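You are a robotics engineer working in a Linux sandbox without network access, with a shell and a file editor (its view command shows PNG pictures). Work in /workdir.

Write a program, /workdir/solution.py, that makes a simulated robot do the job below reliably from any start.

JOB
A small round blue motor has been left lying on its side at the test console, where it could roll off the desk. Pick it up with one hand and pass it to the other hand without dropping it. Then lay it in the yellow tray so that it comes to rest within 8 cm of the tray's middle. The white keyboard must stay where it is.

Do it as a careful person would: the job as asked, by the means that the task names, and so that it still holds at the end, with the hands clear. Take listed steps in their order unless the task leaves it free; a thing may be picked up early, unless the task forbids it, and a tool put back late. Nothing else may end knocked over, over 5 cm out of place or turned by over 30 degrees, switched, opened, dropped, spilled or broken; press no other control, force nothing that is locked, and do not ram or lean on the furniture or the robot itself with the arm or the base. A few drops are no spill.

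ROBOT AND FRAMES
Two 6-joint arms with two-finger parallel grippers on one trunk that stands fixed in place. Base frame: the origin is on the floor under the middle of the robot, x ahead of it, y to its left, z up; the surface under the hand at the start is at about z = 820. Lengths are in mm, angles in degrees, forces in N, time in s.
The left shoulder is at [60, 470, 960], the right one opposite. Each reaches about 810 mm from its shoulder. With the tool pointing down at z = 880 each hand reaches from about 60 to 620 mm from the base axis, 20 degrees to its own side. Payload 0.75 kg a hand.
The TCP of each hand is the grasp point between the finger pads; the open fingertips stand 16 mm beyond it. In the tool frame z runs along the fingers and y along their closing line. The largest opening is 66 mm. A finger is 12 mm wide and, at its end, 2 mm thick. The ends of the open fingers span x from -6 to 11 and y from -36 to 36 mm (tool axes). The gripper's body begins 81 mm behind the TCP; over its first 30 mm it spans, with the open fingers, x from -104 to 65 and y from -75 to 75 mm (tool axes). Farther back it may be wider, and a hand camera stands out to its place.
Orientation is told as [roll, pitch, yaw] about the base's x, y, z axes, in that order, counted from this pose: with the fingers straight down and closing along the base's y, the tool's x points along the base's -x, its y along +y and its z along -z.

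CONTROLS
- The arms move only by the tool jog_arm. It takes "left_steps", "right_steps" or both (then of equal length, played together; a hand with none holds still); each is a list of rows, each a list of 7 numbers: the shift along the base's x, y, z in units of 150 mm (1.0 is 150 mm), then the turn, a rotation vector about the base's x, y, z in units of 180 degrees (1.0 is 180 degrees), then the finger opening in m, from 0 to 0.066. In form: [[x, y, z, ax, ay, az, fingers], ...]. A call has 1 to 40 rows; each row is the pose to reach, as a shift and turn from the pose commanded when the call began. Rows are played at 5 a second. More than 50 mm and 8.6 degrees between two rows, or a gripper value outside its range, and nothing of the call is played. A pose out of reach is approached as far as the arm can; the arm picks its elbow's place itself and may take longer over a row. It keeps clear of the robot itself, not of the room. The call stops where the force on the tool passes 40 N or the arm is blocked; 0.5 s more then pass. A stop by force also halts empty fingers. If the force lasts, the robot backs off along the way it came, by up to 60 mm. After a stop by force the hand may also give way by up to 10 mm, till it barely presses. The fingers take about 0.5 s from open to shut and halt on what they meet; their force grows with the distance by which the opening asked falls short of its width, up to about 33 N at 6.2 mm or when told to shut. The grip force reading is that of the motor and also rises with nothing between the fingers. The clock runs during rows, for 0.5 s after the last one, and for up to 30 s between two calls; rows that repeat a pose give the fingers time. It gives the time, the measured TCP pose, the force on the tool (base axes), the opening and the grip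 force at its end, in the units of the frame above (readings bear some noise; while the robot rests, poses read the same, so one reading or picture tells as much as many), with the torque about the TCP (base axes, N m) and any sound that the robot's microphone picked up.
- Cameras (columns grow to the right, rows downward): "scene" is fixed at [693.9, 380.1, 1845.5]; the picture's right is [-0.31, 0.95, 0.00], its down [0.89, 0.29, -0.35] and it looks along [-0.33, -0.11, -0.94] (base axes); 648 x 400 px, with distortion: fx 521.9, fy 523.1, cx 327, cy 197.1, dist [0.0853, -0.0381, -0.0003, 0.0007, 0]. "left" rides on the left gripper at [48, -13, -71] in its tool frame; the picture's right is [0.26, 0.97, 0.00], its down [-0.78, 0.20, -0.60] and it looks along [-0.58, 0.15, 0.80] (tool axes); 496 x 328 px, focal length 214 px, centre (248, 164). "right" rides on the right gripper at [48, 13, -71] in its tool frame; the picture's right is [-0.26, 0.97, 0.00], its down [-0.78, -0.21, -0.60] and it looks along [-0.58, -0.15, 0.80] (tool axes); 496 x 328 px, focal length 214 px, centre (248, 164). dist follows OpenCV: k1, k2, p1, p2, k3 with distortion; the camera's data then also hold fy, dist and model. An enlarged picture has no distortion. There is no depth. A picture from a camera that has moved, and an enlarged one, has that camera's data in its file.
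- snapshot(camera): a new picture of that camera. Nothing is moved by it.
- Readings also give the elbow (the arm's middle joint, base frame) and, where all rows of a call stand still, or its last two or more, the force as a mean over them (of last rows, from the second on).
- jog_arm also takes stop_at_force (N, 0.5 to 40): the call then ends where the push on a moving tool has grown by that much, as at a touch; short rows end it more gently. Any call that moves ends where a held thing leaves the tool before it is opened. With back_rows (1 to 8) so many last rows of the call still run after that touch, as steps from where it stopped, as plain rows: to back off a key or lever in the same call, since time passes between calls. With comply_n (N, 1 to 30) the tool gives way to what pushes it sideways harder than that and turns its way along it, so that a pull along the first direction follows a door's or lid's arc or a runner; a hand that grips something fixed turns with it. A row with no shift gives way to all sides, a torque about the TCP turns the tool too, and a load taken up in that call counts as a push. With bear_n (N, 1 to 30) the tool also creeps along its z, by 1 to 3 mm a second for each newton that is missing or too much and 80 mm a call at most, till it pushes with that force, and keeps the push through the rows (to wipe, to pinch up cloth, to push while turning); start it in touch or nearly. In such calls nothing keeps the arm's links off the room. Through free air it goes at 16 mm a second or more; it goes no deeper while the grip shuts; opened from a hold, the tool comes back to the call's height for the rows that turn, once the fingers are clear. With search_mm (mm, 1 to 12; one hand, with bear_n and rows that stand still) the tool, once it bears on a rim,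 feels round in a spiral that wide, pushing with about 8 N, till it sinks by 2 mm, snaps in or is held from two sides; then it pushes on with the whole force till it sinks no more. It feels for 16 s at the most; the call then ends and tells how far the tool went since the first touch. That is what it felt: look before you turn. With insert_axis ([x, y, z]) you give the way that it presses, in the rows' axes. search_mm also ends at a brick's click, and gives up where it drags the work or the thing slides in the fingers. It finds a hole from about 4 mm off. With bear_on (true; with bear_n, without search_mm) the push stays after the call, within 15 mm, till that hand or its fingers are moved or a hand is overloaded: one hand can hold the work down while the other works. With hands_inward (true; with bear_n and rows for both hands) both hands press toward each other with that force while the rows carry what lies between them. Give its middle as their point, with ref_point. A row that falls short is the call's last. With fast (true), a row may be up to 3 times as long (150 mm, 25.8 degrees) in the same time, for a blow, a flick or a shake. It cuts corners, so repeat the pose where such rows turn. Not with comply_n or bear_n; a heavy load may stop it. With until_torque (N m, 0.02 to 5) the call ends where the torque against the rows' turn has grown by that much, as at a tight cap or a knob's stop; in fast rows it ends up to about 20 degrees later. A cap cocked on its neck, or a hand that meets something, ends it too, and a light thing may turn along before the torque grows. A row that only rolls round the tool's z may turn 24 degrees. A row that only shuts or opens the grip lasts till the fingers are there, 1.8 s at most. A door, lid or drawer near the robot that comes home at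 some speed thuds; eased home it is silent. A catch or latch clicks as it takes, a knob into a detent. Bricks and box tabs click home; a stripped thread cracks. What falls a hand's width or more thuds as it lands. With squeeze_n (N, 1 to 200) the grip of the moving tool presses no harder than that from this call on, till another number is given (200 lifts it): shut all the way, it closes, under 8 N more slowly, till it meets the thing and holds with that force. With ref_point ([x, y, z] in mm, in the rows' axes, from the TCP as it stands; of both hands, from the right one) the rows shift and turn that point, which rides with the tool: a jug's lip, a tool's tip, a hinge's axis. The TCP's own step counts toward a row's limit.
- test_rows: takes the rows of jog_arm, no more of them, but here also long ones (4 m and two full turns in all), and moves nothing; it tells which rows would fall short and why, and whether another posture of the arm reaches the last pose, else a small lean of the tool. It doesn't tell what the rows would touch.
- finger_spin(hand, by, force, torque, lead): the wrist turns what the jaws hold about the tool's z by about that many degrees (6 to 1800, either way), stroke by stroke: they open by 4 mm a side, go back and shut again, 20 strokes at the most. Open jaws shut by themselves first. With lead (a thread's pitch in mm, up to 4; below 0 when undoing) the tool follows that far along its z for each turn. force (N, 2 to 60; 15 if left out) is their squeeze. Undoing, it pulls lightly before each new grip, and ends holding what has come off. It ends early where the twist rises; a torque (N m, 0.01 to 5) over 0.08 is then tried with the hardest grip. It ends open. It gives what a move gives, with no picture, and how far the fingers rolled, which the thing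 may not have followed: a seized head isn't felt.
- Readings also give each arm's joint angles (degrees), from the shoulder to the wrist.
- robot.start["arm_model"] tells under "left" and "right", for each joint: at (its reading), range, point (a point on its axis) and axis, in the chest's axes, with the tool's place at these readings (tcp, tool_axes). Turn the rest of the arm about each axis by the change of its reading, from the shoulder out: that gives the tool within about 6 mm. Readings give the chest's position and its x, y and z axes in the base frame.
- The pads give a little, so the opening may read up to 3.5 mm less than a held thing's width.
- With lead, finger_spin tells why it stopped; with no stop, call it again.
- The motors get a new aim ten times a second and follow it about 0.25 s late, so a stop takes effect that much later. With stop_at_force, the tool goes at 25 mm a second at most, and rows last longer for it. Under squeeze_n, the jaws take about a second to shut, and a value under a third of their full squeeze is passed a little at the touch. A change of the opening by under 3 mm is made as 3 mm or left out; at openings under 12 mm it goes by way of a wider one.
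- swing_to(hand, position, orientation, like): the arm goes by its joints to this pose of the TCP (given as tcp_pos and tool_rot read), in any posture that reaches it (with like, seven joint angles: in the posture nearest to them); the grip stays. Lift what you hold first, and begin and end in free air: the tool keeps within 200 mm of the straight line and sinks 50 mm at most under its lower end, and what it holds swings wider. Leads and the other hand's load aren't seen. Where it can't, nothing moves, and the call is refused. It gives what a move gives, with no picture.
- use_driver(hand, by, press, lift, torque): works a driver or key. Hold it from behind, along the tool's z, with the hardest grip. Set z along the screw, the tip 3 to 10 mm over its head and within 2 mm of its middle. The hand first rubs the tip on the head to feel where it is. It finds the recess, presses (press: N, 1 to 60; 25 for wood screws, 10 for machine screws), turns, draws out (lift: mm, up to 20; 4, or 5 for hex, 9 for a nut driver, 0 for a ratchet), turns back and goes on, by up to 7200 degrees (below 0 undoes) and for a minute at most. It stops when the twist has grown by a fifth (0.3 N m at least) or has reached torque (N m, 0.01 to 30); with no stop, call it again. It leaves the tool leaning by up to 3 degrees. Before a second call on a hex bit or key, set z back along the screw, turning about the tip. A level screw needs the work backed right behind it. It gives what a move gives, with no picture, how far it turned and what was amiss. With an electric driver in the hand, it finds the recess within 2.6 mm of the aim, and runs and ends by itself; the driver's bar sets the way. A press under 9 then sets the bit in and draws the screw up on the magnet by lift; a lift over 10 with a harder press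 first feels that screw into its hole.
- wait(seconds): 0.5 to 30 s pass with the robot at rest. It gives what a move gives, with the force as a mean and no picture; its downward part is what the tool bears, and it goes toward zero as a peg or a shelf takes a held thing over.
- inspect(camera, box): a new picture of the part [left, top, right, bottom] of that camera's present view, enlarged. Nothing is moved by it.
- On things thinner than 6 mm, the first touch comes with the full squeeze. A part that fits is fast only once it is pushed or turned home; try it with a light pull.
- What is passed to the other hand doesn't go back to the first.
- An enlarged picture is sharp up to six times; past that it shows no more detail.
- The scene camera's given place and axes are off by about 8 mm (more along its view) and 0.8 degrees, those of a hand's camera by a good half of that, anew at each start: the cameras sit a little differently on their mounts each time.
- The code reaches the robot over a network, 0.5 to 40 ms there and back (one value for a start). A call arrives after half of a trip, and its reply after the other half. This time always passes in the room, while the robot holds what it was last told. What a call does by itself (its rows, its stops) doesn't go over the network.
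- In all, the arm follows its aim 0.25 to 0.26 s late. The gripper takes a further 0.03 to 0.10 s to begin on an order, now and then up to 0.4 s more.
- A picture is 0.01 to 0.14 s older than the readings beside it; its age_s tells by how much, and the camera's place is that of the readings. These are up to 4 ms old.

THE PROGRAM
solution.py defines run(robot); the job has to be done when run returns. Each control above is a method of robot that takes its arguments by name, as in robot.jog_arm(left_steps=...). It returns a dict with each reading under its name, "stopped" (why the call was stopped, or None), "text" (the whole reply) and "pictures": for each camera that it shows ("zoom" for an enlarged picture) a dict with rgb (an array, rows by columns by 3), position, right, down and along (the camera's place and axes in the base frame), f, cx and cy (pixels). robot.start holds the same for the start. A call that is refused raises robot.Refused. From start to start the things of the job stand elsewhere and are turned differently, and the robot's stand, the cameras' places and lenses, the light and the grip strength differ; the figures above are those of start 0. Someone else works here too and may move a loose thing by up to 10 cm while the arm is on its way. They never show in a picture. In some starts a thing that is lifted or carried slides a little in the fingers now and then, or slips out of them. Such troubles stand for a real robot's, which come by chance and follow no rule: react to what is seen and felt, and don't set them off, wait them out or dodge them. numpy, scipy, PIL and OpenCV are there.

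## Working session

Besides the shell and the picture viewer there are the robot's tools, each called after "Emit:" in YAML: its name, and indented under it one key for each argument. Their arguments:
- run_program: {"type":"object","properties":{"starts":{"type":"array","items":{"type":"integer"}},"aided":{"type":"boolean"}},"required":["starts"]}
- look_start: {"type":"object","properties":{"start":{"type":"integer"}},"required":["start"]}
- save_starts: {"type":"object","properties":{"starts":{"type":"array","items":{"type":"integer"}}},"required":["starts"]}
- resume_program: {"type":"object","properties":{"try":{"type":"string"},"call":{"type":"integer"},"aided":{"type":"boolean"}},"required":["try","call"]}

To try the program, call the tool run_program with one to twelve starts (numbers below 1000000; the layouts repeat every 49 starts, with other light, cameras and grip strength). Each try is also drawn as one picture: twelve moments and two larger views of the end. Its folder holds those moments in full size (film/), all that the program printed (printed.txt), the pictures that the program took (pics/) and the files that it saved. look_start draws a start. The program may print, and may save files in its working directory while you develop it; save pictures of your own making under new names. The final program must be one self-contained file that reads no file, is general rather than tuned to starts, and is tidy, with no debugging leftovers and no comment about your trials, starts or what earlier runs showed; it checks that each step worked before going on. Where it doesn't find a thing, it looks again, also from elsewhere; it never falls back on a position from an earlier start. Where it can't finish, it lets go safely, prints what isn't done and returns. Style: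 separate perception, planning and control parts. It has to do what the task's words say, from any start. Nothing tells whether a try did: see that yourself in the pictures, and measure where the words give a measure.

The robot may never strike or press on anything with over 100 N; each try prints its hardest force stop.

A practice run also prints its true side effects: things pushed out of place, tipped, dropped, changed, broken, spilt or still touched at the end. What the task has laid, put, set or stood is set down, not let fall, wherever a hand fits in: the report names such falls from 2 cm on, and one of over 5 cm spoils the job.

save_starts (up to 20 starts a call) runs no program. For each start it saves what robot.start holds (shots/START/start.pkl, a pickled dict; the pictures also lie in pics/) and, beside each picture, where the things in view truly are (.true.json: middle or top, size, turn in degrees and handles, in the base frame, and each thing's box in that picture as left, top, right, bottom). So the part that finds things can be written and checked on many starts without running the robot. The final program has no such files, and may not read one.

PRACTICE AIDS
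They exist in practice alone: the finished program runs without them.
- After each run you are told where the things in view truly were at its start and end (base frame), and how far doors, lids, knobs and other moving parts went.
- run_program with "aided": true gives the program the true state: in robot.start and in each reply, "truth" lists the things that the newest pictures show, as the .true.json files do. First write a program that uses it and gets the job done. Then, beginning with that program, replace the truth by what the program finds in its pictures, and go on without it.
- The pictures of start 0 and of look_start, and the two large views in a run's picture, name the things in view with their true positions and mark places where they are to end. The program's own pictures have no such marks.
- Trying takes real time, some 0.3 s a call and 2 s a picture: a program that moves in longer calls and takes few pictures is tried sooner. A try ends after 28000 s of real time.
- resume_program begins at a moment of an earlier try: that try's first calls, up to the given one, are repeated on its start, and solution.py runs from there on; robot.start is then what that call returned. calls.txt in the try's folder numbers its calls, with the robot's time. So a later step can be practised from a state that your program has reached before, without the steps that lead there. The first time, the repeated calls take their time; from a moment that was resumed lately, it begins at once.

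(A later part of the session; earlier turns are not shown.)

View /workdir/dev/sheet0.png

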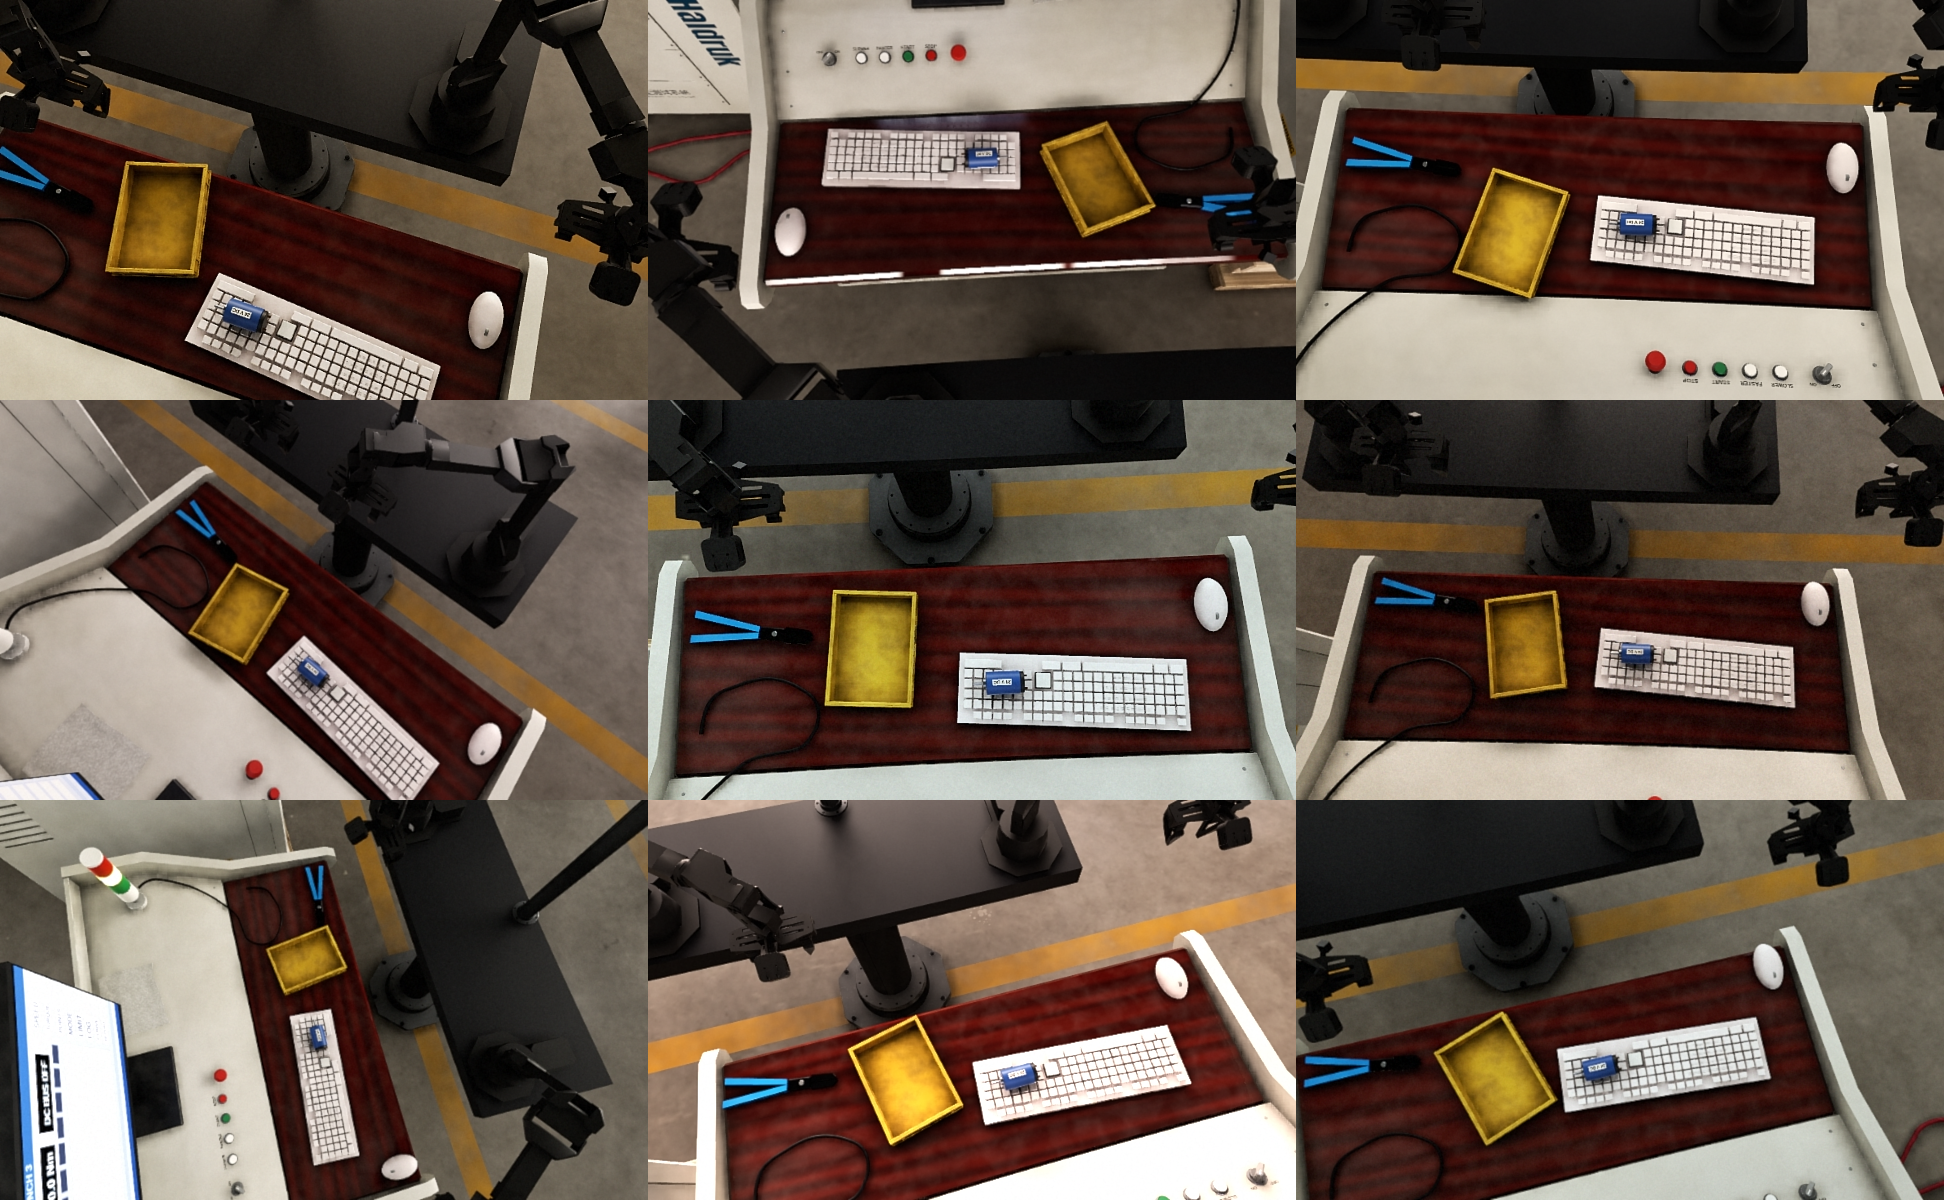

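View /workdir/dev/sheet2.png

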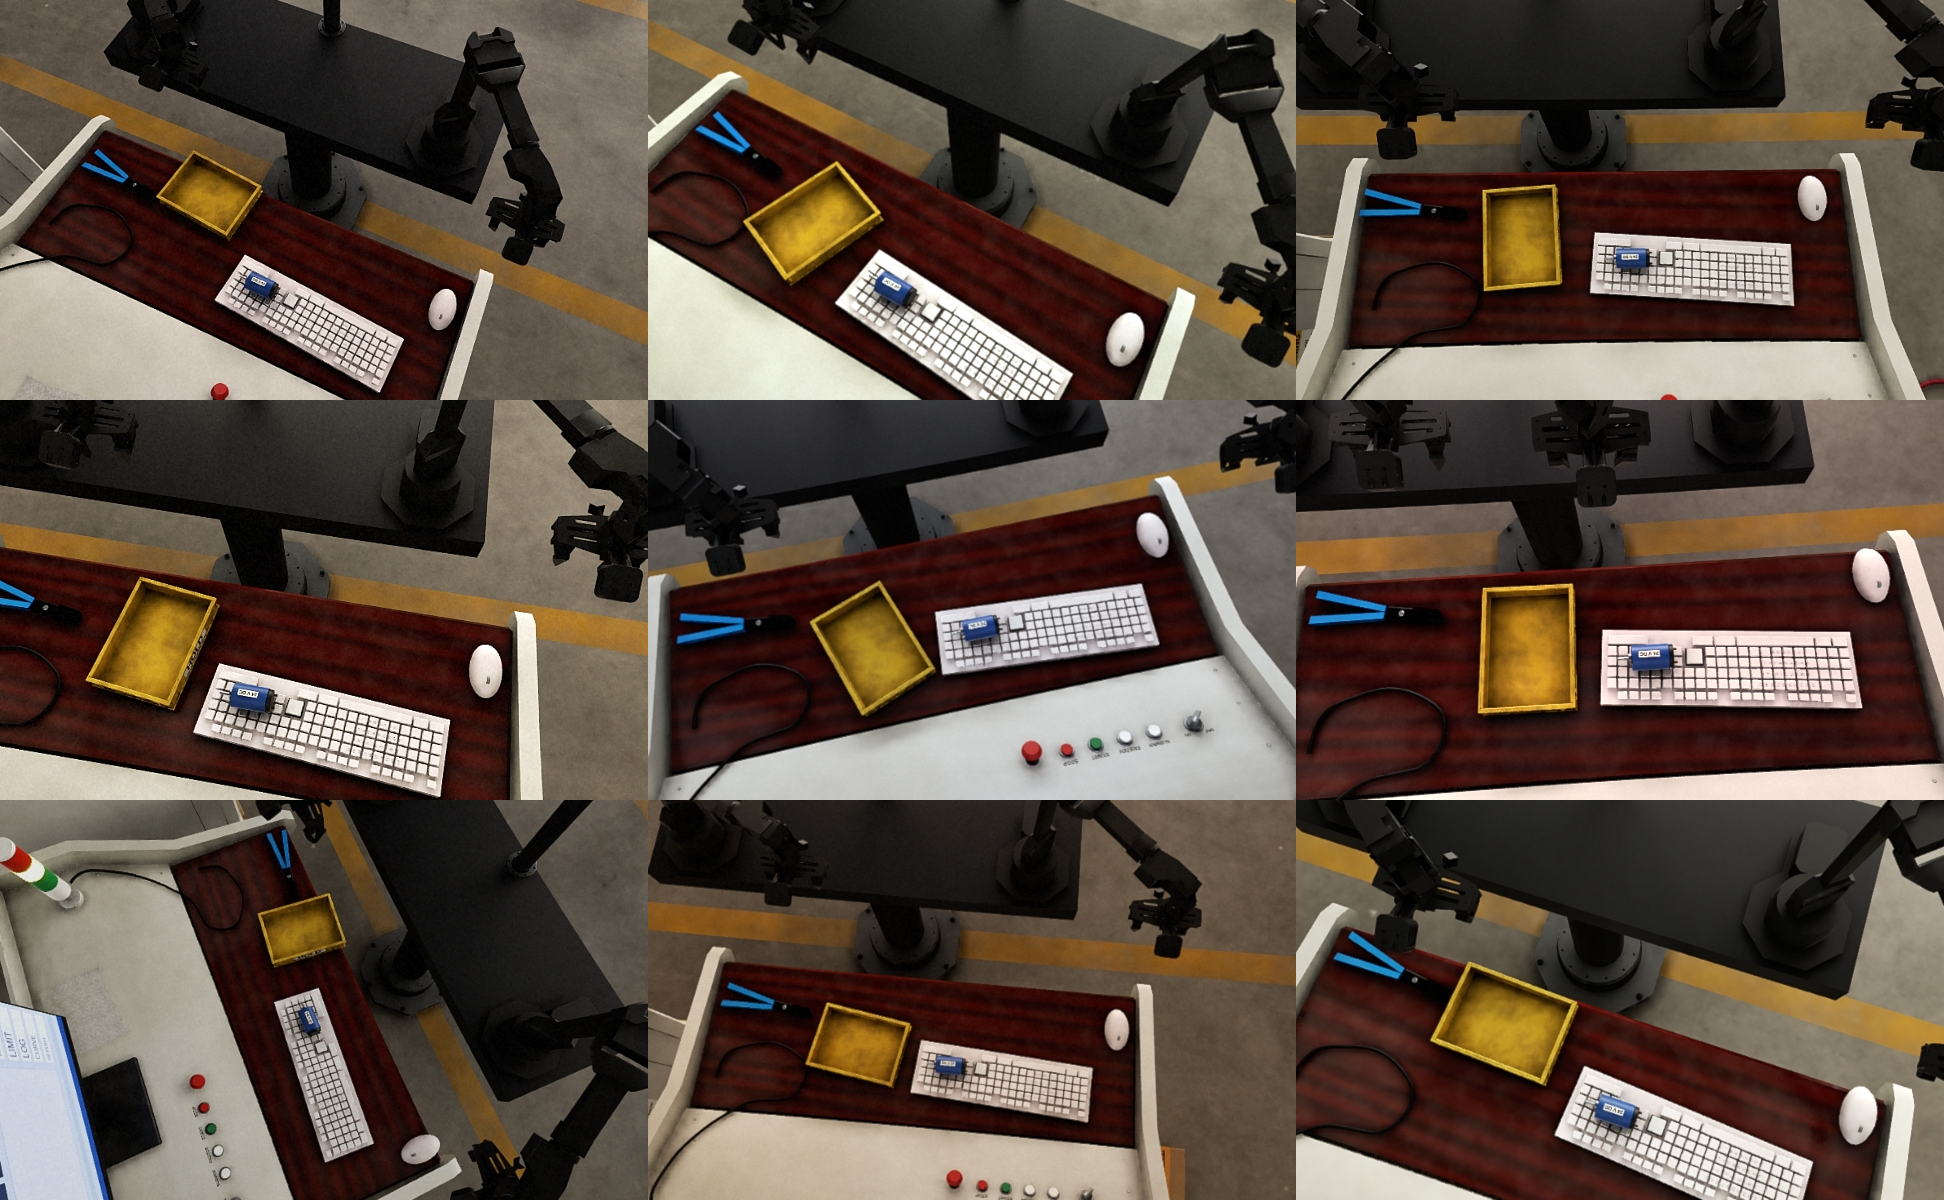

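```bash
cd /workdir; python3 - <<'E'
import json,pickle,glob
for s in (23,37):
    for t in json.load(open(f'shots/{s}/pics/000_scene.true.json'))['things']:
        if t['name'] in('enter key','small motor'): print(t)
for s in range(39):
    d=pickle.load(open(f'shots/{s}/start.pkl','rb'))
    T={x['name']:x for x in json.load(open(f'shots/{s}/pics/000_scene.true.json'))['things']}
    p=d['pictures']
    print(s,d['left_tcp_pos'],d['left_tool_rot'],d['right_tcp_pos'],T.get('mouse',{}).get('centre'),p['scene']['f'],p['left']['f'],p['right']['f'],p['scene']['rgb'].shape[:2],d['arm_model']['left']['point'][1],d['chest position'])
E
```

```text
{'name': 'small motor', 'centre': [550.0, 234.0, 863.0], 'size': [98.0, 43.0, 44.0], 'yaw': -90.0, 'tilt': 3, 'foot_top_z': [840.0, 886.0], 'box': [321, 243, 381, 270]}
{'name': 'enter key', 'centre': [549.0, 323.0, 841.0], 'handles': [[549.0, 323.0, 843.0]], 'moves': 'slides', 'axis': [0.06, 0.0, -1.0], 'now': -0.0, 'shut_open': [0.0, 4.0], 'box': [390, 248, 407, 264]}
{'name': 'small motor', 'centre': [600.0, 284.0, 863.0], 'size': [98.0, 43.0, 44.0], 'yaw': -90.0, 'tilt': 3, 'foot_top_z': [840.0, 886.0], 'box': [415, 186, 457, 236]}
{'name': 'enter key', 'centre': [599.0, 373.0, 841.0], 'handles': [[598.0, 373.0, 843.0]], 'moves': 'slides', 'axis': [0.06, 0.0, -1.0], 'now': -0.0, 'shut_open': [0.0, 4.0], 'box': [445, 171, 466, 190]}
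0 [344.5, 695.9, 1015.0] [-1.2, 1.7, 0.1] [376.7, -181.7, 1015.4] [475.0, 620.0, 836.0] 521.9 214.4 214.4 (400, 648) [60.0, 470.0, 0.0] [-0.0, 0.0, 960.0]
1 [309.0, 737.6, 1082.5] [-1.5, 1.6, 0.1] [336.1, -110.6, 1041.9] [466.0, 720.0, 836.0] 468.0 214.4 214.4 (400, 648) [60.0, 470.0, 0.0] [-0.0, -0.0, 960.2]
2 [329.7, 711.3, 976.1] [-1.3, 1.7, 0.0] [274.3, -93.0, 1071.8] [410.0, 670.0, 836.0] 505.3 214.4 214.4 (400, 648) [60.0, 470.0, 0.0] [0.1, -0.0, 959.9]
3 [307.9, 175.6, 1110.5] [0.5, 0.5, 0.0] [268.5, -110.7, 1069.9] None 389.6 214.4 214.4 (400, 648) [60.0, 470.0, 0.0] [-0.0, 0.1, 960.1]
4 [350.9, 686.1, 981.5] [-1.1, 1.5, 0.0] [357.4, -217.7, 1040.5] [510.0, 620.0, 836.0] 531.5 214.4 214.4 (400, 648) [60.0, 470.0, 0.0] [0.1, -0.2, 960.0]
5 [332.3, 711.3, 1041.8] [-1.4, 1.6, 0.0] [309.2, -173.0, 1116.5] [462.0, 670.0, 836.0] 452.5 214.4 214.4 (400, 648) [60.0, 470.0, 0.0] [-0.2, -0.0, 959.9]
6 [413.4, 770.2, 979.8] [-0.5, 0.7, 0.0] [307.2, -177.2, 1113.6] [461.0, 670.0, 836.0] 342.7 214.4 214.4 (400, 648) [60.0, 470.0, 0.0] [0.0, -0.1, 960.0]
7 [311.9, 733.5, 1051.5] [-1.5, 1.6, 0.0] [330.0, -127.6, 988.0] [530.0, 697.0, 836.0] 463.4 214.4 214.4 (400, 648) [60.0, 470.0, 0.0] [0.1, -0.1, 960.2]
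8 [316.1, 725.5, 974.8] [-1.4, 1.5, 0.0] [380.7, -173.3, 987.8] [500.0, 670.0, 836.0] 478.7 214.4 214.4 (400, 648) [60.0, 470.0, 0.0] [0.2, -0.1, 960.1]
9 [342.4, 699.3, 1027.9] [-1.3, 1.6, 0.1] [261.5, -125.1, 1074.0] [466.0, 620.0, 836.0] 430.1 214.4 214.4 (400, 648) [60.0, 470.0, 0.0] [0.1, -0.2, 960.0]
10 [298.9, 744.1, 1023.9] [-1.4, 1.5, 0.0] [332.6, -121.0, 988.1] [499.0, 720.0, 836.0] 490.6 214.4 214.4 (400, 648) [60.0, 470.0, 0.0] [0.0, 0.0, 960.0]
11 [297.4, 743.7, 1004.6] [-1.5, 1.4, 0.0] [336.3, -109.8, 987.8] [468.0, 720.0, 836.0] 531.5 214.4 214.4 (400, 648) [60.0, 470.0, 0.0] [-0.2, -0.0, 959.9]
12 [322.7, 723.4, 1061.8] [-1.6, 1.5, 0.1] [331.7, -124.5, 1057.1] [404.0, 670.0, 836.0] 474.0 214.4 214.4 (400, 648) [60.0, 470.0, 0.0] [0.1, 0.1, 959.9]
13 [305.9, 740.4, 1081.8] [-1.6, 1.4, 0.1] [328.4, -131.8, 987.7] [514.0, 670.0, 836.0] 531.5 214.4 214.4 (400, 648) [60.0, 470.0, 0.0] [0.1, -0.0, 960.1]
14 [325.5, 716.0, 975.4] [-1.2, 1.5, 0.1] [317.2, -157.9, 1063.2] [480.0, 638.0, 836.0] 502.1 214.4 214.4 (400, 648) [60.0, 470.0, 0.0] [0.1, 0.1, 960.0]
15 [345.0, 692.6, 975.7] [-1.3, 1.7, -0.1] [321.8, -147.1, 1022.3] [480.0, 601.0, 836.0] 355.0 214.4 214.4 (400, 648) [60.0, 470.0, 0.0] [-0.0, -0.1, 960.2]
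16 [314.6, 728.8, 1021.7] [-1.4, 1.6, 0.0] [261.4, -126.2, 1095.9] [516.0, 670.0, 836.0] 456.7 214.4 214.4 (400, 648) [60.0, 470.0, 0.0] [-0.0, -0.0, 960.0]
17 [318.5, 727.3, 1060.6] [-1.4, 1.5, 0.1] [334.7, -114.8, 988.1] [524.0, 670.0, 836.0] 438.2 214.4 214.4 (400, 648) [60.0, 470.0, 0.0] [0.0, -0.0, 959.9]
18 [352.8, 685.7, 1022.4] [-1.2, 1.8, 0.0] [313.2, -164.8, 1074.0] [511.0, 620.0, 836.0] 531.5 214.4 214.4 (400, 648) [60.0, 470.0, 0.0] [0.1, 0.0, 960.0]
19 [422.5, 763.4, 964.6] [-1.5, 2.1, 0.0] [361.5, -209.4, 1026.1] [520.0, 620.0, 836.0] 531.5 214.4 214.4 (400, 648) [60.0, 470.0, 0.0] [-0.1, 0.0, 959.9]
20 [340.7, 701.7, 1049.4] [-1.3, 1.6, 0.1] [320.5, -151.3, 1069.6] [430.0, 644.0, 836.0] 444.1 214.4 214.4 (400, 648) [60.0, 470.0, 0.0] [0.0, 0.1, 960.2]
21 [335.9, 708.1, 1050.0] [-1.2, 1.5, 0.0] [269.3, -108.1, 1079.4] [461.0, 620.0, 836.0] 531.5 214.4 214.4 (400, 648) [60.0, 470.0, 0.0] [-0.2, 0.0, 959.8]
22 [416.8, 768.3, 980.4] [-0.6, 0.7, 0.0] [372.8, -189.3, 988.0] [460.0, 620.0, 836.0] 492.3 214.4 214.4 (400, 648) [60.0, 470.0, 0.0] [-0.1, -0.2, 960.0]
23 [314.2, 163.0, 1108.3] [0.5, 0.5, -0.2] [270.4, -105.1, 1074.9] None 531.5 214.4 214.4 (400, 648) [60.0, 470.0, 0.0] [-0.1, 0.1, 960.0]
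24 [358.8, 674.3, 974.0] [-1.3, 1.8, 0.0] [394.6, -241.7, 1039.3] [444.0, 620.0, 836.0] 363.2 214.4 214.4 (400, 648) [60.0, 470.0, 0.0] [-0.1, -0.0, 960.1]
25 [303.0, 740.0, 1029.6] [-1.6, 1.4, 0.1] [279.1, -77.1, 1076.2] [503.0, 720.0, 836.0] 531.5 214.4 214.4 (400, 648) [60.0, 470.0, 0.0] [0.0, -0.0, 959.9]
26 [330.3, 712.2, 1002.5] [-1.4, 1.6, 0.0] [332.9, -120.5, 1032.0] [399.0, 670.0, 836.0] 531.5 214.4 214.4 (400, 648) [60.0, 470.0, 0.0] [0.2, -0.1, 959.8]
27 [343.5, 697.7, 1026.2] [-1.4, 1.7, 0.0] [300.7, -187.6, 1087.1] [525.0, 620.0, 836.0] 356.4 214.4 214.4 (400, 648) [60.0, 470.0, 0.0] [0.0, 0.1, 959.8]
28 [341.0, 701.3, 1037.7] [-1.4, 1.7, 0.1] [316.6, -159.5, 1101.9] [400.0, 670.0, 836.0] 531.5 214.4 214.4 (400, 648) [60.0, 470.0, 0.0] [0.1, 0.1, 960.1]
29 [318.7, 725.1, 1024.7] [-1.5, 1.5, 0.0] [332.8, -121.2, 988.1] [399.0, 720.0, 836.0] 528.6 214.4 214.4 (400, 648) [60.0, 470.0, 0.0] [0.1, 0.0, 960.1]
30 [357.4, 679.5, 1033.1] [-1.2, 1.6, 0.0] [346.3, -235.4, 1073.5] [480.0, 604.0, 836.0] 484.6 214.4 214.4 (400, 648) [60.0, 470.0, 0.0] [-0.1, -0.0, 959.9]
31 [318.4, 726.8, 1047.6] [-1.4, 1.4, 0.0] [332.8, -119.7, 987.5] [480.0, 691.0, 836.0] 507.4 214.4 214.4 (400, 648) [60.0, 470.0, 0.0] [0.0, 0.1, 960.3]
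32 [333.6, 711.4, 1060.1] [-1.4, 1.5, 0.0] [330.4, -126.9, 987.4] [530.0, 644.0, 836.0] 531.5 214.4 214.4 (400, 648) [60.0, 470.0, 0.0] [-0.2, 0.0, 960.0]
33 [335.8, 705.0, 995.7] [-1.3, 1.5, 0.0] [374.8, -185.1, 1021.3] [563.0, 620.0, 836.0] 464.2 214.4 214.4 (400, 648) [60.0, 470.0, 0.0] [-0.1, 0.1, 960.0]
34 [343.9, 694.4, 980.5] [-1.4, 1.7, 0.0] [317.2, -157.2, 1079.2] [466.0, 620.0, 836.0] 531.0 214.4 214.4 (400, 648) [60.0, 470.0, 0.0] [0.0, -0.0, 959.8]
35 [322.6, 723.6, 1080.6] [-1.3, 1.6, 0.0] [315.6, -160.8, 1099.6] [576.0, 670.0, 836.0] 484.2 214.4 214.4 (400, 648) [60.0, 470.0, 0.0] [-0.1, 0.0, 959.9]
36 [311.3, 733.9, 1053.0] [-1.5, 1.4, 0.0] [268.1, -110.1, 1065.1] [511.0, 720.0, 836.0] 453.2 214.4 214.4 (400, 648) [60.0, 470.0, 0.0] [0.1, 0.0, 959.9]
37 [340.4, 243.9, 1089.2] [0.3, 0.3, -0.1] [336.7, -109.9, 1035.7] None 522.4 214.4 214.4 (400, 648) [60.0, 470.0, 0.0] [0.1, -0.2, 960.1]
38 [350.7, 686.0, 976.5] [-1.3, 1.7, 0.0] [384.6, -236.3, 1041.2] [458.0, 620.0, 836.0] 480.7 214.4 214.4 (400, 648) [60.0, 470.0, 0.0] [-0.0, 0.0, 960.1]
```

```bash
cd /workdir; cat > dev/base.py <<'E'
import numpy as np, pickle, cv2
from scipy.spatial.transform import Rotation as Rot
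DOWN = np.diag([-1.0, 1.0, -1.0])
def rpy2R(r): return Rot.from_euler('xyz', r, degrees=True).as_matrix() @ DOWN
def R2rpy(R): return Rot.from_matrix(R @ DOWN).as_euler('xyz', degrees=True)
def unit(v): v=np.asarray(v,float); return v/np.linalg.norm(v)
def frame(z,x):
    z=unit(z); x=unit(np.asarray(x,float)-z*np.dot(x,z)); return np.column_stack([x,np.cross(z,x),z])
class B:
    def __init__(s,robot):
        s.r=robot; s.last=robot.start; s.g={h:0.066 if s.last[h+'_gripper_width']>55 else 0.0 for h in('left','right')}; s.log=[]
    def pose(s,h): return np.array(s.last[h+'_tcp_pos']), rpy2R(s.last[h+'_tool_rot'])
    def show(s,h,tag=''):
        l=s.last; print(tag,h,'t',l['time'],l[h+'_tcp_pos'],l[h+'_tool_rot'],'F',l[h+'_ft_force'],'w',l[h+'_gripper_width'],l[h+'_grasp_force'],'q',l[h+'_joint angles'],l['stopped'])
    def move(s,h,p=None,R=None,step=35,ang=7,**kw):
        p0,R0=s.pose(h); d=np.zeros(3) if p is None else np.array(p)-p0
        w=np.zeros(3) if R is None else Rot.from_matrix(R@R0.T).as_rotvec(degrees=True)
        n=int(max(1,np.ceil(np.linalg.norm(d)/step),np.ceil(np.linalg.norm(w)/ang)))
        rows=[[*(d*k/n/150),*(w*k/n/180),s.g[h]] for k in range(1,n+1)]
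        s.last=s.r.jog_arm(**{h+'_steps':[[float(v) for v in r] for r in rows]},**kw)
        p1,R1=s.pose(h)
        s.show(h,'mv err %s %s'%(np.round(p1-p0-d,1), '' if R is None else np.round(Rot.from_matrix(R1@R.T).as_rotvec(degrees=True),1)))
    def grip(s,h,w,n=3,**kw):
        s.g[h]=w; s.last=s.r.jog_arm(**{h+'_steps':[[0,0,0,0,0,0,w]]*n},**kw); s.show(h,'grip')
    def snap(s,c,tag):
        r=s.r.snapshot(camera=c); s.log.append((tag,c,r,{k:v for k,v in s.last.items() if k!='pictures'})); return r
    def zoom(s,c,box,tag):
        r=s.r.inspect(camera=c,box=[int(v) for v in box]); s.log.append((tag,c,r,{k:v for k,v in s.last.items() if k!='pictures'})); return r
    def save(s): pickle.dump([(a,b,dict(c),d) for a,b,c,d in s.log],open('log.pkl','wb'))
E
cat dev/base.py > solution.py; cat >> solution.py <<'E'
def run(robot):
    b=B(robot)
    print(type(robot.start['truth']), str(robot.start['truth'])[:400])
    r=b.zoom('scene',[190,282,298,349],'motor'); print(r['text']); print({k:(v if k!='rgb' else v.shape) for k,v in r['pictures']['zoom'].items()}); print(r.keys())
    m=np.array([614,184,863.])
    z=unit([0.25,-0.45,-0.85]); R=frame(z,[0,-1,0])
    b.move('left',[400,560,1060],None); print(b.last['text']); print(b.last.keys(), b.last['pictures'].keys())
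    b.move('left',m-z*110,R); b.move('left',m-z*110,R)
    r=b.snap('left','look'); print(r['text'])
    r=b.zoom('left',[150,40,350,172],'lookz'); print({k:(v if k!='rgb' else v.shape) for k,v in r['pictures']['zoom'].items()})
    b.snap('scene','s')
    b.move('left',m-z*50,R); b.move('left',m-z*50,R)
    b.snap('left','look2')
    b.move('left',m-z*150,R)
    R=frame([0,-1,0],[0,0,-1])
    b.move('left',[450,40,1050],R);b.move('left',[450,40,1050],R)
    R2=frame([0.9,0.4,0],[0,0,-1])
    b.move('right',[330,-150,1050],R2);b.move('right',[330,-20,1020],R2)
    b.snap('right','side'); b.snap('left','side'); b.snap('scene','s2')
    print(robot.test_rows(left_steps=[[1,0,0,0,0,0,0.066],[3,0,0,0,0,0,0.066]]))
    b.save()
E
```

```text
(no output)
```

Emit:
run_program:
  starts: [0]
  aided: true

```text
start 0: the program ran to its end; ended at 19 s after 19 calls; force stops 0; side effects: none; picture: runs/004_start0/film.png
truly, at the start (base frame, mm): small motor middle [614.0, 184.0, 863.0], turned -90.0 degrees; hold tray middle [487.0, -38.0, 840.0], turned 16.0 degrees; keyboard middle [635.0, 330.0, 833.0], turned -94.0 degrees; mouse middle [475.0, 620.0, 836.0], turned -90.0 degrees; crimping pliers middle [498.0, -303.0, 828.0], turned 82.0 degrees; blue pliers handle middle [476.0, -327.0, 828.0], turned to 0.0 degrees (shut 0.0, open 16.0); signal lead middle [721.0, -321.0, 851.0]
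truly, at the end (base frame, mm): small motor middle [614.0, 184.0, 863.0], turned -90.0 degrees; hold tray middle [487.0, -38.0, 840.0], turned 16.0 degrees; keyboard middle [635.0, 330.0, 833.0], turned -94.0 degrees; enter key middle [613.0, 273.0, 841.0], slid to -0.0 (shut 0.0, open 4.0); crimping pliers middle [498.0, -303.0, 828.0], turned 82.0 degrees; blue pliers handle middle [476.0, -327.0, 828.0], turned to 0.0 degrees (shut 0.0, open 16.0)
truly, parts that move: blue pliers handle turns from 0 (shut) to 16 (open) degrees: 0 at the start, 0 to 0 on the way, 0 at the end; enter key slides from 0 (shut) to 4 (open) mm: -0 at the start, -0 to -0 on the way, -0 at the end; faster button slides from 0 (shut) to 4 (open) mm: -0 at the start, -0 to -0 on the way, -0 at the end; slower button slides from 0 (shut) to 4 (open) mm: -0 at the start, -0 to -0 on the way, -0 at the end; console enable switch turns from 0 (shut) to 90 (open) degrees: 90 at the start, 90 to 90 on the way, 90 at the end
7.8, 26.0, 82.5] F [-21.4, 7.6, -0.7] w 65.9 0.2 q [19.1, 37.9, 0.0, 69.1, 26.3, 51.9, 93.1] None
mv err [ 1.6  0.1 -0.2] [-0.2 -0.3  0. ] left t 7.3 [603.0, 206.7, 905.6] [-18.6, 25.9, 81.7] F [-24.1, 9.1, -0.2] w 65.9 0.0 q [19.3, 38.3, 0.0, 67.7, 26.0, 52.3, 93.1] None
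mv err [  3.7  -4.8 -19.9] [ 0.3  1.6 -0.5] left t 8.4 [580.0, 247.1, 971.4] [-16.4, 25.7, 82.2] F [14.4, -5.0, -4.0] w 65.9 0.0 q [15.6, 29.0, 0.0, 70.5, 25.2, 61.7, 93.2] None
mv err [-0.2  4.1 20.3] [ 1.2  0.5 -1.8] left t 13.7 [449.8, 44.1, 1070.3] [-21.6, -88.7, -70.2] F [-16.9, 8.6, 0.0] w 65.9 0.0 q [29.7, 26.1, 0.0, 89.3, 101.5, 64.5, -117.3] None
mv err [ 0.6 -1.4  6.6] [-0.2 -1.5 -0.7] left t 14.4 [450.6, 38.6, 1056.6] [95.5, -88.5, 173.8] F [3.9, -1.1, 5.4] w 65.9 0.1 q [30.5, 27.6, 0.0, 90.6, 105.2, 64.1, -123.3] None
mv err [ 1.1 -0.8  7.3] [ 0.3 -0.1  0.4] right t 17.8 [331.1, -150.8, 1057.3] [129.9, -89.7, -105.5] F [1.0, 1.3, 6.8] w 65.9 0.2 q [69.3, -4.5, 0.0, 138.1, -124.8, 59.3, 143.7] None
mv err [-0.9 -2.3 -5.9] [-0.6 -0.   0.3] right t 19.1 [329.1, -22.3, 1014.1] [-70.6, -89.4, 94.9] F [-1.4, -12.0, 3.6] w 65.9 0.1 q [76.6, 20.0, 0.0, 113.6, -117.9, 63.5, 139.6] None
{'stopped': None, 'text': 'left hand would fall short: row 2 (row 2: joint 2 at its end (1 is at the shoulder); short by 288.0 mm and 1.0 degrees; no clear posture reaches the last pose from here)', 'left hand would fall short': 'row 2 (row 2: joint 2 at its end (1 is at the shoulder); short by 288.0 mm and 1.0 degrees; no clear posture reaches the last pose from here)', 'truth': [{'name': 'small motor', 'centre': [614.0, 184.0, 863.0], 'size': [98.0, 43.0, 44.0], 'yaw': -90.0, 'tilt': 3, 'foot_top_z': [840.0, 886.0]}, {'name': 'hold tray', 'centre': [487.0, -38.0, 840.0], 'size': [220.0, 160.0, 40.0], 'yaw': 16.0, 'tilt': 0, 'foot_top_z': [820.0, 860.0]}, {'name': 'keyboard', 'centre': [635.0, 330.0, 833.0], 'size': [450.0, 136.0, 25.0], 'yaw': -94.0, 'tilt': 0, 'foot_top_z': [820.0, 845.0]}, {'name': 'enter key', 'centre': [613.0, 273.0, 841.0], 'handles': [[612.0, 273.0, 843.0]], 'moves':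 'slides', 'axis': [0.06, 0.0, -1.0], 'now': -0.0, 'shut_open': [0.0, 4.0]}, {'name': 'crimping pliers', 'centre': [498.0, -303.0, 828.0], 'size': [235.0, 48.0, 17.0], 'yaw': 82.0, 'tilt': 0, 'foot_top_z': [820.0, 837.0]}, {'name': 'blue pliers handle', 'centre': [476.0, -327.0, 828.0], 'moves': 'turns', 'axis': [0.0, 0.0, -1.0], 'pivot': [496.0, -260.0, 819.0], 'now': 0.0, 'shut_open': [0.0, 16.0]}], 'pictures': {}}
```

```bash
cd /workdir; cat runs/004_start0/printed.txt | cut -c1-420; ls runs/004_start0 runs/004_start0/*/; cat runs/004_start0/calls.txt | cut -c1-200
```

```text
<class 'list'> [{'name': 'small motor', 'centre': [614.0, 184.0, 863.0], 'size': [98.0, 43.0, 44.0], 'yaw': -90.0, 'tilt': 3, 'foot_top_z': [840.0, 886.0]}, {'name': 'hold tray', 'centre': [487.0, -38.0, 840.0], 'size': [220.0, 160.0, 40.0], 'yaw': 16.0, 'tilt': 0, 'foot_top_z': [820.0, 860.0]}, {'name': 'keyboard', 'centre': [635.0, 330.0, 833.0], 'size': [450.0, 136.0, 25.0], 'yaw': -94.0, 'tilt': 0, 'foot_top
5.99 times; it has an f, cx and cy of its own
{'position': array([ 693.9,  380.1, 1845.5]), 'right': array([-0.3083,  0.9513,  0.    ]), 'down': array([ 0.8924,  0.2892, -0.3465]), 'along': array([-0.3296, -0.1068, -0.9381]), 'f': 3124.4, 'cx': 817.4, 'cy': -503.7, 'age_s': 0.034, 'rgb': (398, 648, 3)}
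dict_keys(['stopped', 'text', '5.99 times; it has an f, cx and cy of its own', 'truth', 'pictures'])
mv err [ 0.7  2.5 -7.9]  left t 1.6 [400.7, 562.5, 1052.1] [-0.9, 3.0, 0.1] F [-2.9, -1.0, -8.9] w 65.9 0.0 q [-15.2, 0.9, 0.0, 90.5, 0.0, 91.7, -15.1] None
time: 1.6
left_tcp_pos: [400.7, 562.5, 1052.1]
left_tool_rot: [-0.9, 3.0, 0.1]
left_ft_force: [-2.9, -1.0, -8.9]
left_torque: [0.15, -0.22, 0.01]
left_gripper_width: 65.9
left_grasp_force: 0.0
left_joint angles: [-15.2, 0.9, 0.0, 90.5, 0.0, 91.7, -15.1]
left_elbow: [122.1, 487.0, 1259.2]
right_tcp_pos: [376.7, -181.7, 1015.5]
right_tool_rot: [-0.5, 0.5, 0.2]
right_ft_force: [-3.2, -1.7, -2.0]
right_torque: [0.07, -0.11, -0.03]
right_gripper_width: 65.9
right_grasp_force: 0.0
right_joint angles: [42.3, 14.2, 0.0, 79.8, 0.0, 86.7, 42.1]
right_elbow: [157.0, -381.2, 1236.0]
left joints allow a turn about the tool's z of: [160.0, -190.0]
chest position: [-0.0, 0.0, 960.0]
chest axes: [[1.0, 0.0, 0.0], [0.0, 1.0, 0.0], [0.0, 0.0, 1.0]]
dict_keys(['stopped', 'text', 'time', 'left_tcp_pos', 'left_tool_rot', 'left_ft_force', 'left_torque', 'left_gripper_width', 'left_grasp_force', 'left_joint angles', 'left_elbow', 'right_tcp_pos', 'right_tool_rot', 'right_ft_force', 'right_torque', 'right_gripper_width', 'right_grasp_force', 'right_joint angles', 'right_elbow', "left joints allow a turn about the tool's z of", 'chest position', 'chest axes', 'truth',
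mv err [-5.7  1.1  5.6] [2.5 1.5 0.2] left t 4.8 [580.6, 234.9, 962.7] [-16.3, 23.5, 82.9] F [-21.1, 8.4, -3.1] w 65.9 0.1 q [17.8, 30.3, 0.0, 69.4, 21.9, 60.7, 96.5] None
mv err [ 2.5 -3.9  4.4] [ 0.3 -0.4 -0.1] left t 5.5 [588.8, 229.9, 961.5] [-18.6, 25.4, 81.6] F [-4.1, 0.1, 4.0] w 65.9 0.1 q [17.5, 31.0, 0.0, 69.3, 24.4, 58.2, 94.2] None
taken
{'position': array([ 576.5,  217.9, 1046.2]), 'right': array([-0.9593, -0.2267, -0.1684]), 'down': array([-0.2482,  0.9613,  0.1199]), 'along': array([ 0.1347,  0.1568, -0.9784]), 'f': 531.6, 'cx': 243.0, 'cy': 307.8, 'age_s': 0.03, 'rgb': (328, 496, 3)}
mv err [-1.9  3.3 -4.7] [-0.2  0.4  0.5] left t 6.5 [599.5, 209.9, 901.1] [-17.8, 26.0, 82.5] F [-21.4, 7.6, -0.7] w 65.9 0.2 q [19.1, 37.9, 0.0, 69.1, 26.3, 51.9, 93.1] None
mv err [ 1.6  0.1 -0.2] [-0.2 -0.3  0. ] left t 7.3 [603.0, 206.7, 905.6] [-18.6, 25.9, 81.7] F [-24.1, 9.1, -0.2] w 65.9 0.0 q [19.3, 38.3, 0.0, 67.7, 26.0, 52.3, 93.1] None
mv err [  3.7  -4.8 -19.9] [ 0.3  1.6 -0.5] left t 8.4 [580.0, 247.1, 971.4] [-16.4, 25.7, 82.2] F [14.4, -5.0, -4.0] w 65.9 0.0 q [15.6, 29.0, 0.0, 70.5, 25.2, 61.7, 93.2] None
mv err [-0.2  4.1 20.3] [ 1.2  0.5 -1.8] left t 13.7 [449.8, 44.1, 1070.3] [-21.6, -88.7, -70.2] F [-16.9, 8.6, 0.0] w 65.9 0.0 q [29.7, 26.1, 0.0, 89.3, 101.5, 64.5, -117.3] None
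mv err [ 0.6 -1.4  6.6] [-0.2 -1.5 -0.7] left t 14.4 [450.6, 38.6, 1056.6] [95.5, -88.5, 173.8] F [3.9, -1.1, 5.4] w 65.9 0.1 q [30.5, 27.6, 0.0, 90.6, 105.2, 64.1, -123.3] None
mv err [ 1.1 -0.8  7.3] [ 0.3 -0.1  0.4] right t 17.8 [331.1, -150.8, 1057.3] [129.9, -89.7, -105.5] F [1.0, 1.3, 6.8] w 65.9 0.2 q [69.3, -4.5, 0.0, 138.1, -124.8, 59.3, 143.7] None
mv err [-0.9 -2.3 -5.9] [-0.6 -0.   0.3] right t 19.1 [329.1, -22.3, 1014.1] [-70.6, -89.4, 94.9] F [-1.4, -12.0, 3.6] w 65.9 0.1 q [76.6, 20.0, 0.0, 113.6, -117.9, 63.5, 139.6] None
{'stopped': None, 'text': 'left hand would fall short: row 2 (row 2: joint 2 at its end (1 is at the shoulder); short by 288.0 mm and 1.0 degrees; no clear posture reaches the last pose from here)', 'left hand would fall short': 'row 2 (row 2: joint 2 at its end (1 is at the shoulder); short by 288.0 mm and 1.0 degrees; no clear posture reaches the last pose from here)', 'truth': [{'name': 'small motor', 'centre': [6
runs/004_start0:
calls.txt
film
film.png
log.pkl
pics
printed.txt
solution.py

runs/004_start0/film/:
00_0s.png
01_5s.png
02_5s.png
03_6s.png
04_6s.png
05_14s.png
06_14s.png
07_19s.png
08_19s.png
09_19s.png
10_19s.png
11_19s.png

runs/004_start0/pics/:
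000_left.json
000_left.png
000_right.json
000_right.png
000_scene.json
000_scene.png
001_zoom.json
001_zoom.png
006_left.json
006_left.png
007_zoom.json
007_zoom.png
008_scene.json
008_scene.png
011_left.json
011_left.png
019_right.json
019_right.png
020_left.json
020_left.png
021_scene.json
021_scene.png
1 0.0 s inspect
2 1.6 s jog_arm
3 4.8 s jog_arm
4 5.5 s jog_arm
5 5.5 s snapshot
6 5.5 s inspect
7 5.5 s snapshot
8 6.5 s jog_arm
9 7.3 s jog_arm
10 7.3 s snapshot
11 8.4 s jog_arm
12 13.7 s jog_arm
13 14.4 s jog_arm
14 17.8 s jog_arm
15 19.1 s jog_arm
16 19.1 s snapshot
17 19.1 s snapshot
18 19.1 s snapshot
19 19.2 s test_rows
```

View /workdir/runs/004_start0/film.png

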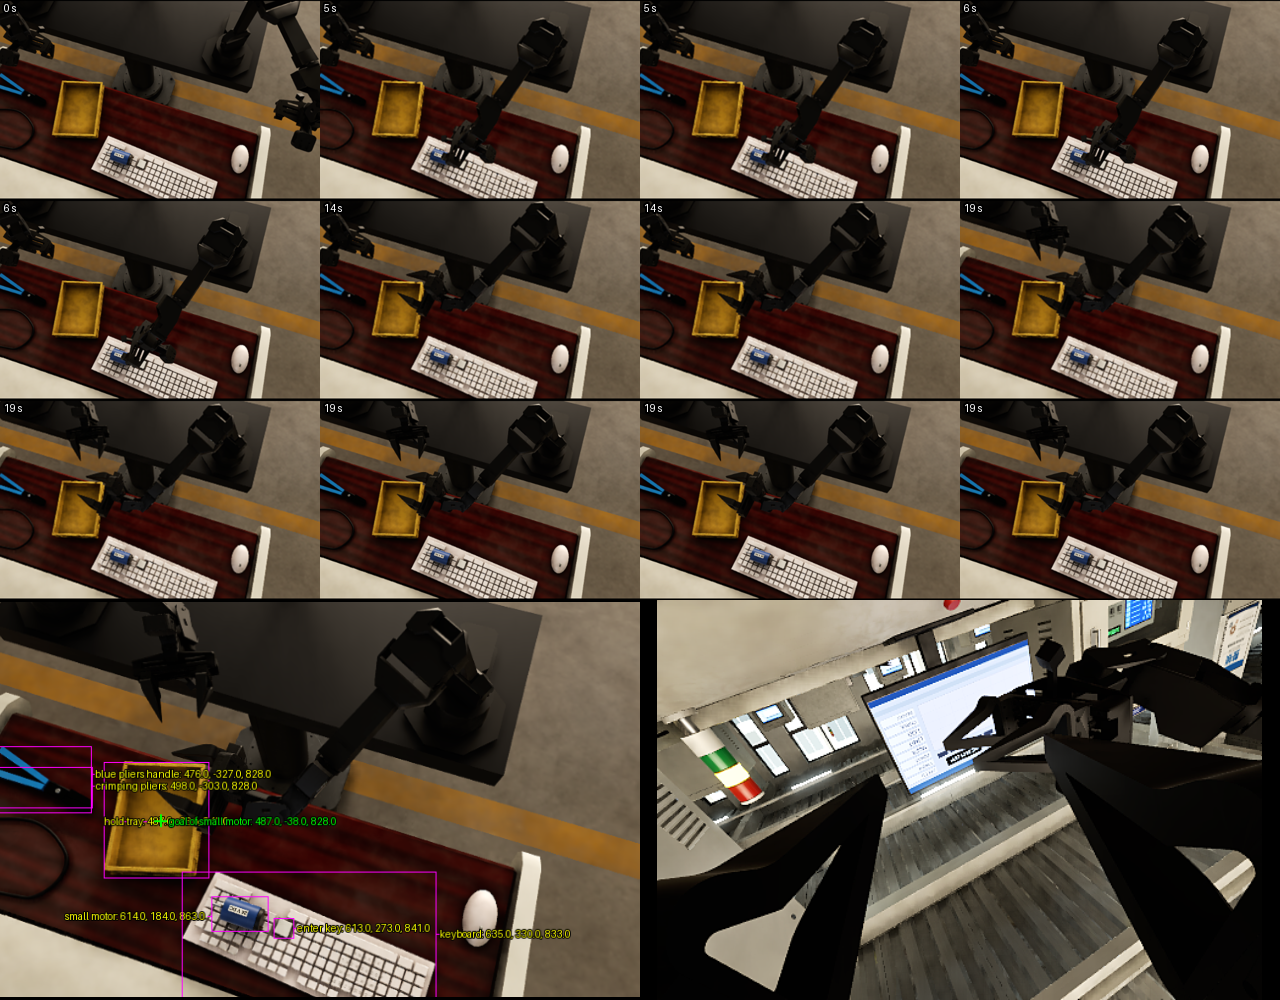

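```bash
cd /workdir; cat > dev/mont.py <<'E'
import sys
from PIL import Image, ImageDraw
out,cols=sys.argv[1],int(sys.argv[2]); fs=sys.argv[3:]
ims=[Image.open(f).convert('RGB') for f in fs]
w=max(i.width for i in ims);h=max(i.height for i in ims)
M=Image.new('RGB',(w*cols,h*((len(ims)+cols-1)//cols)))
for k,i in enumerate(ims):
    ImageDraw.Draw(i).text((2,2),'/'.join(fs[k].split('/')[-3:]),fill=(0,255,0)); M.paste(i,(w*(k%cols),h*(k//cols)))
M.save(out)
E
cd runs/004_start0/pics; python3 /workdir/dev/mont.py /workdir/dev/m.png 2 001_zoom.png 006_left.png 007_zoom.png 011_left.png
```

```text
(no output)
```

View /workdir/dev/m.png

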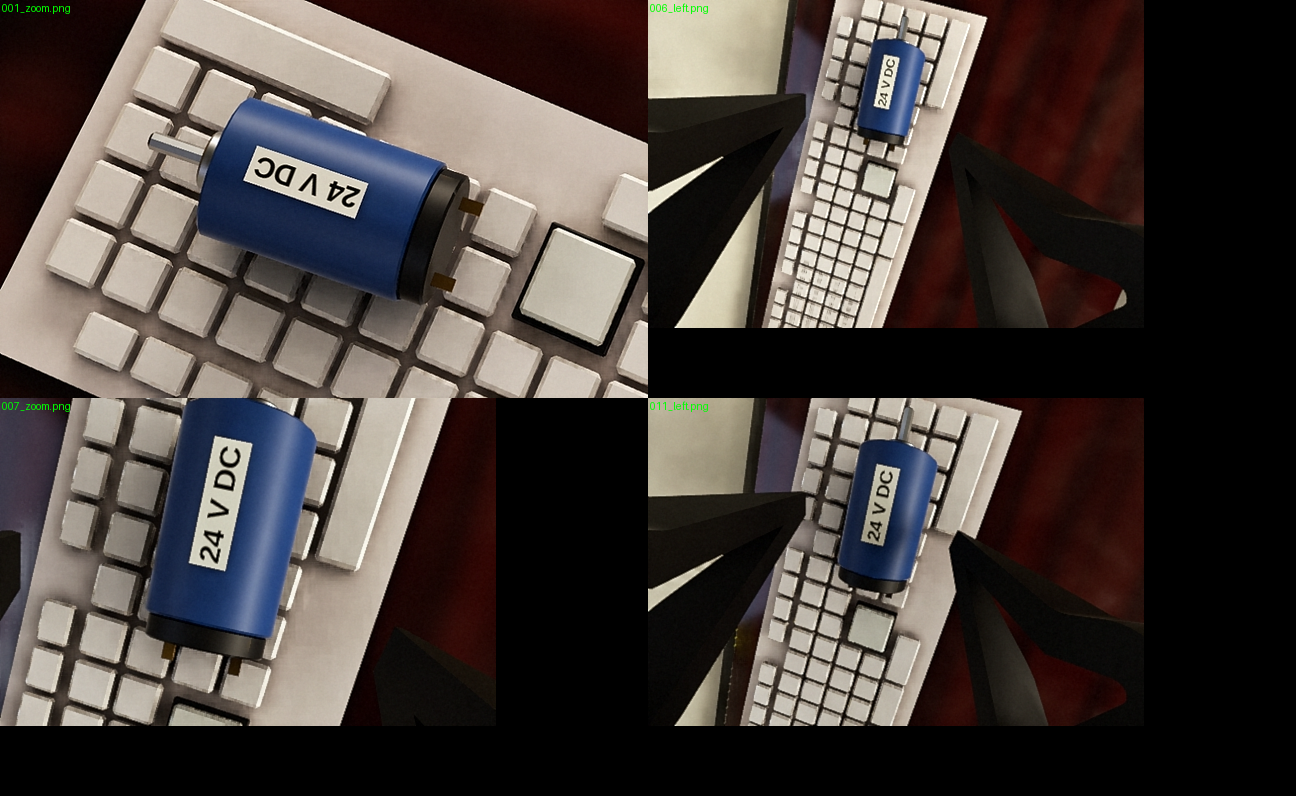

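```bash
cd /workdir; cat dev/base.py > solution.py; cat >> solution.py <<'E'
def proj(c,P):
    d=np.array(P)-c['position']; z=d@c['along']; return np.array([c['cx']+c['f']*(d@c['right'])/z, c['cy']+c['f']*(d@c['down'])/z])
def run(robot):
    b=B(robot)
    sc=robot.start['pictures']['scene']
    def szoom(P,tag,w=170):
        u=proj(sc,P); h=w*400/648
        u=np.clip(u,[w/2,h/2],[648-w/2,400-h/2])
        b.zoom('scene',[u[0]-w/2,u[1]-h/2,u[0]+w/2,u[1]+h/2],tag)
    b.move('left',[400,560,1060],None)
    # side view of the fingers against the keyboard
    P=np.array([630,250,1000.]); v=unit(P+[0,40,0]-sc['position'])
    z=unit(np.array([0.1,-1,0])-v*(v@np.array([0.1,-1,0])))
    R=frame(z,np.cross(v,z)); 
    if R[0,0]<0: R=frame(z,-R[:,0])
    P=sc['position']+v*840+[0,-40,0]
    R0=frame([0.3,-0.6,-0.7],[0,-1,0])
    b.move('left',[520,300,1040],R0)
    for w in (0.066,0.054,0.042,0.02,0.0):
        b.grip('left',w,n=4); b.snap('left','w%g'%w)
    b.grip('left',0.066)
    P=np.array([560,270,1000.]); v=unit(P+[0,40,0]-sc['position'])
    z=unit(np.array([0.,-1,0])-v*(v@np.array([0.,-1,0])))
    R=frame(z,-v)
    b.move('left',P,R);b.move('left',P,R)
    szoom(P-z*60,'top')
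    R=frame(z,np.cross(v,z))
    b.move('left',P,R);b.move('left',P,R)
    szoom(P-z*60,'side')
    b.grip('left',0.0,n=4)
    szoom(P-z*30,'side',108)
    b.save()
E
```

```text
(no output)
```

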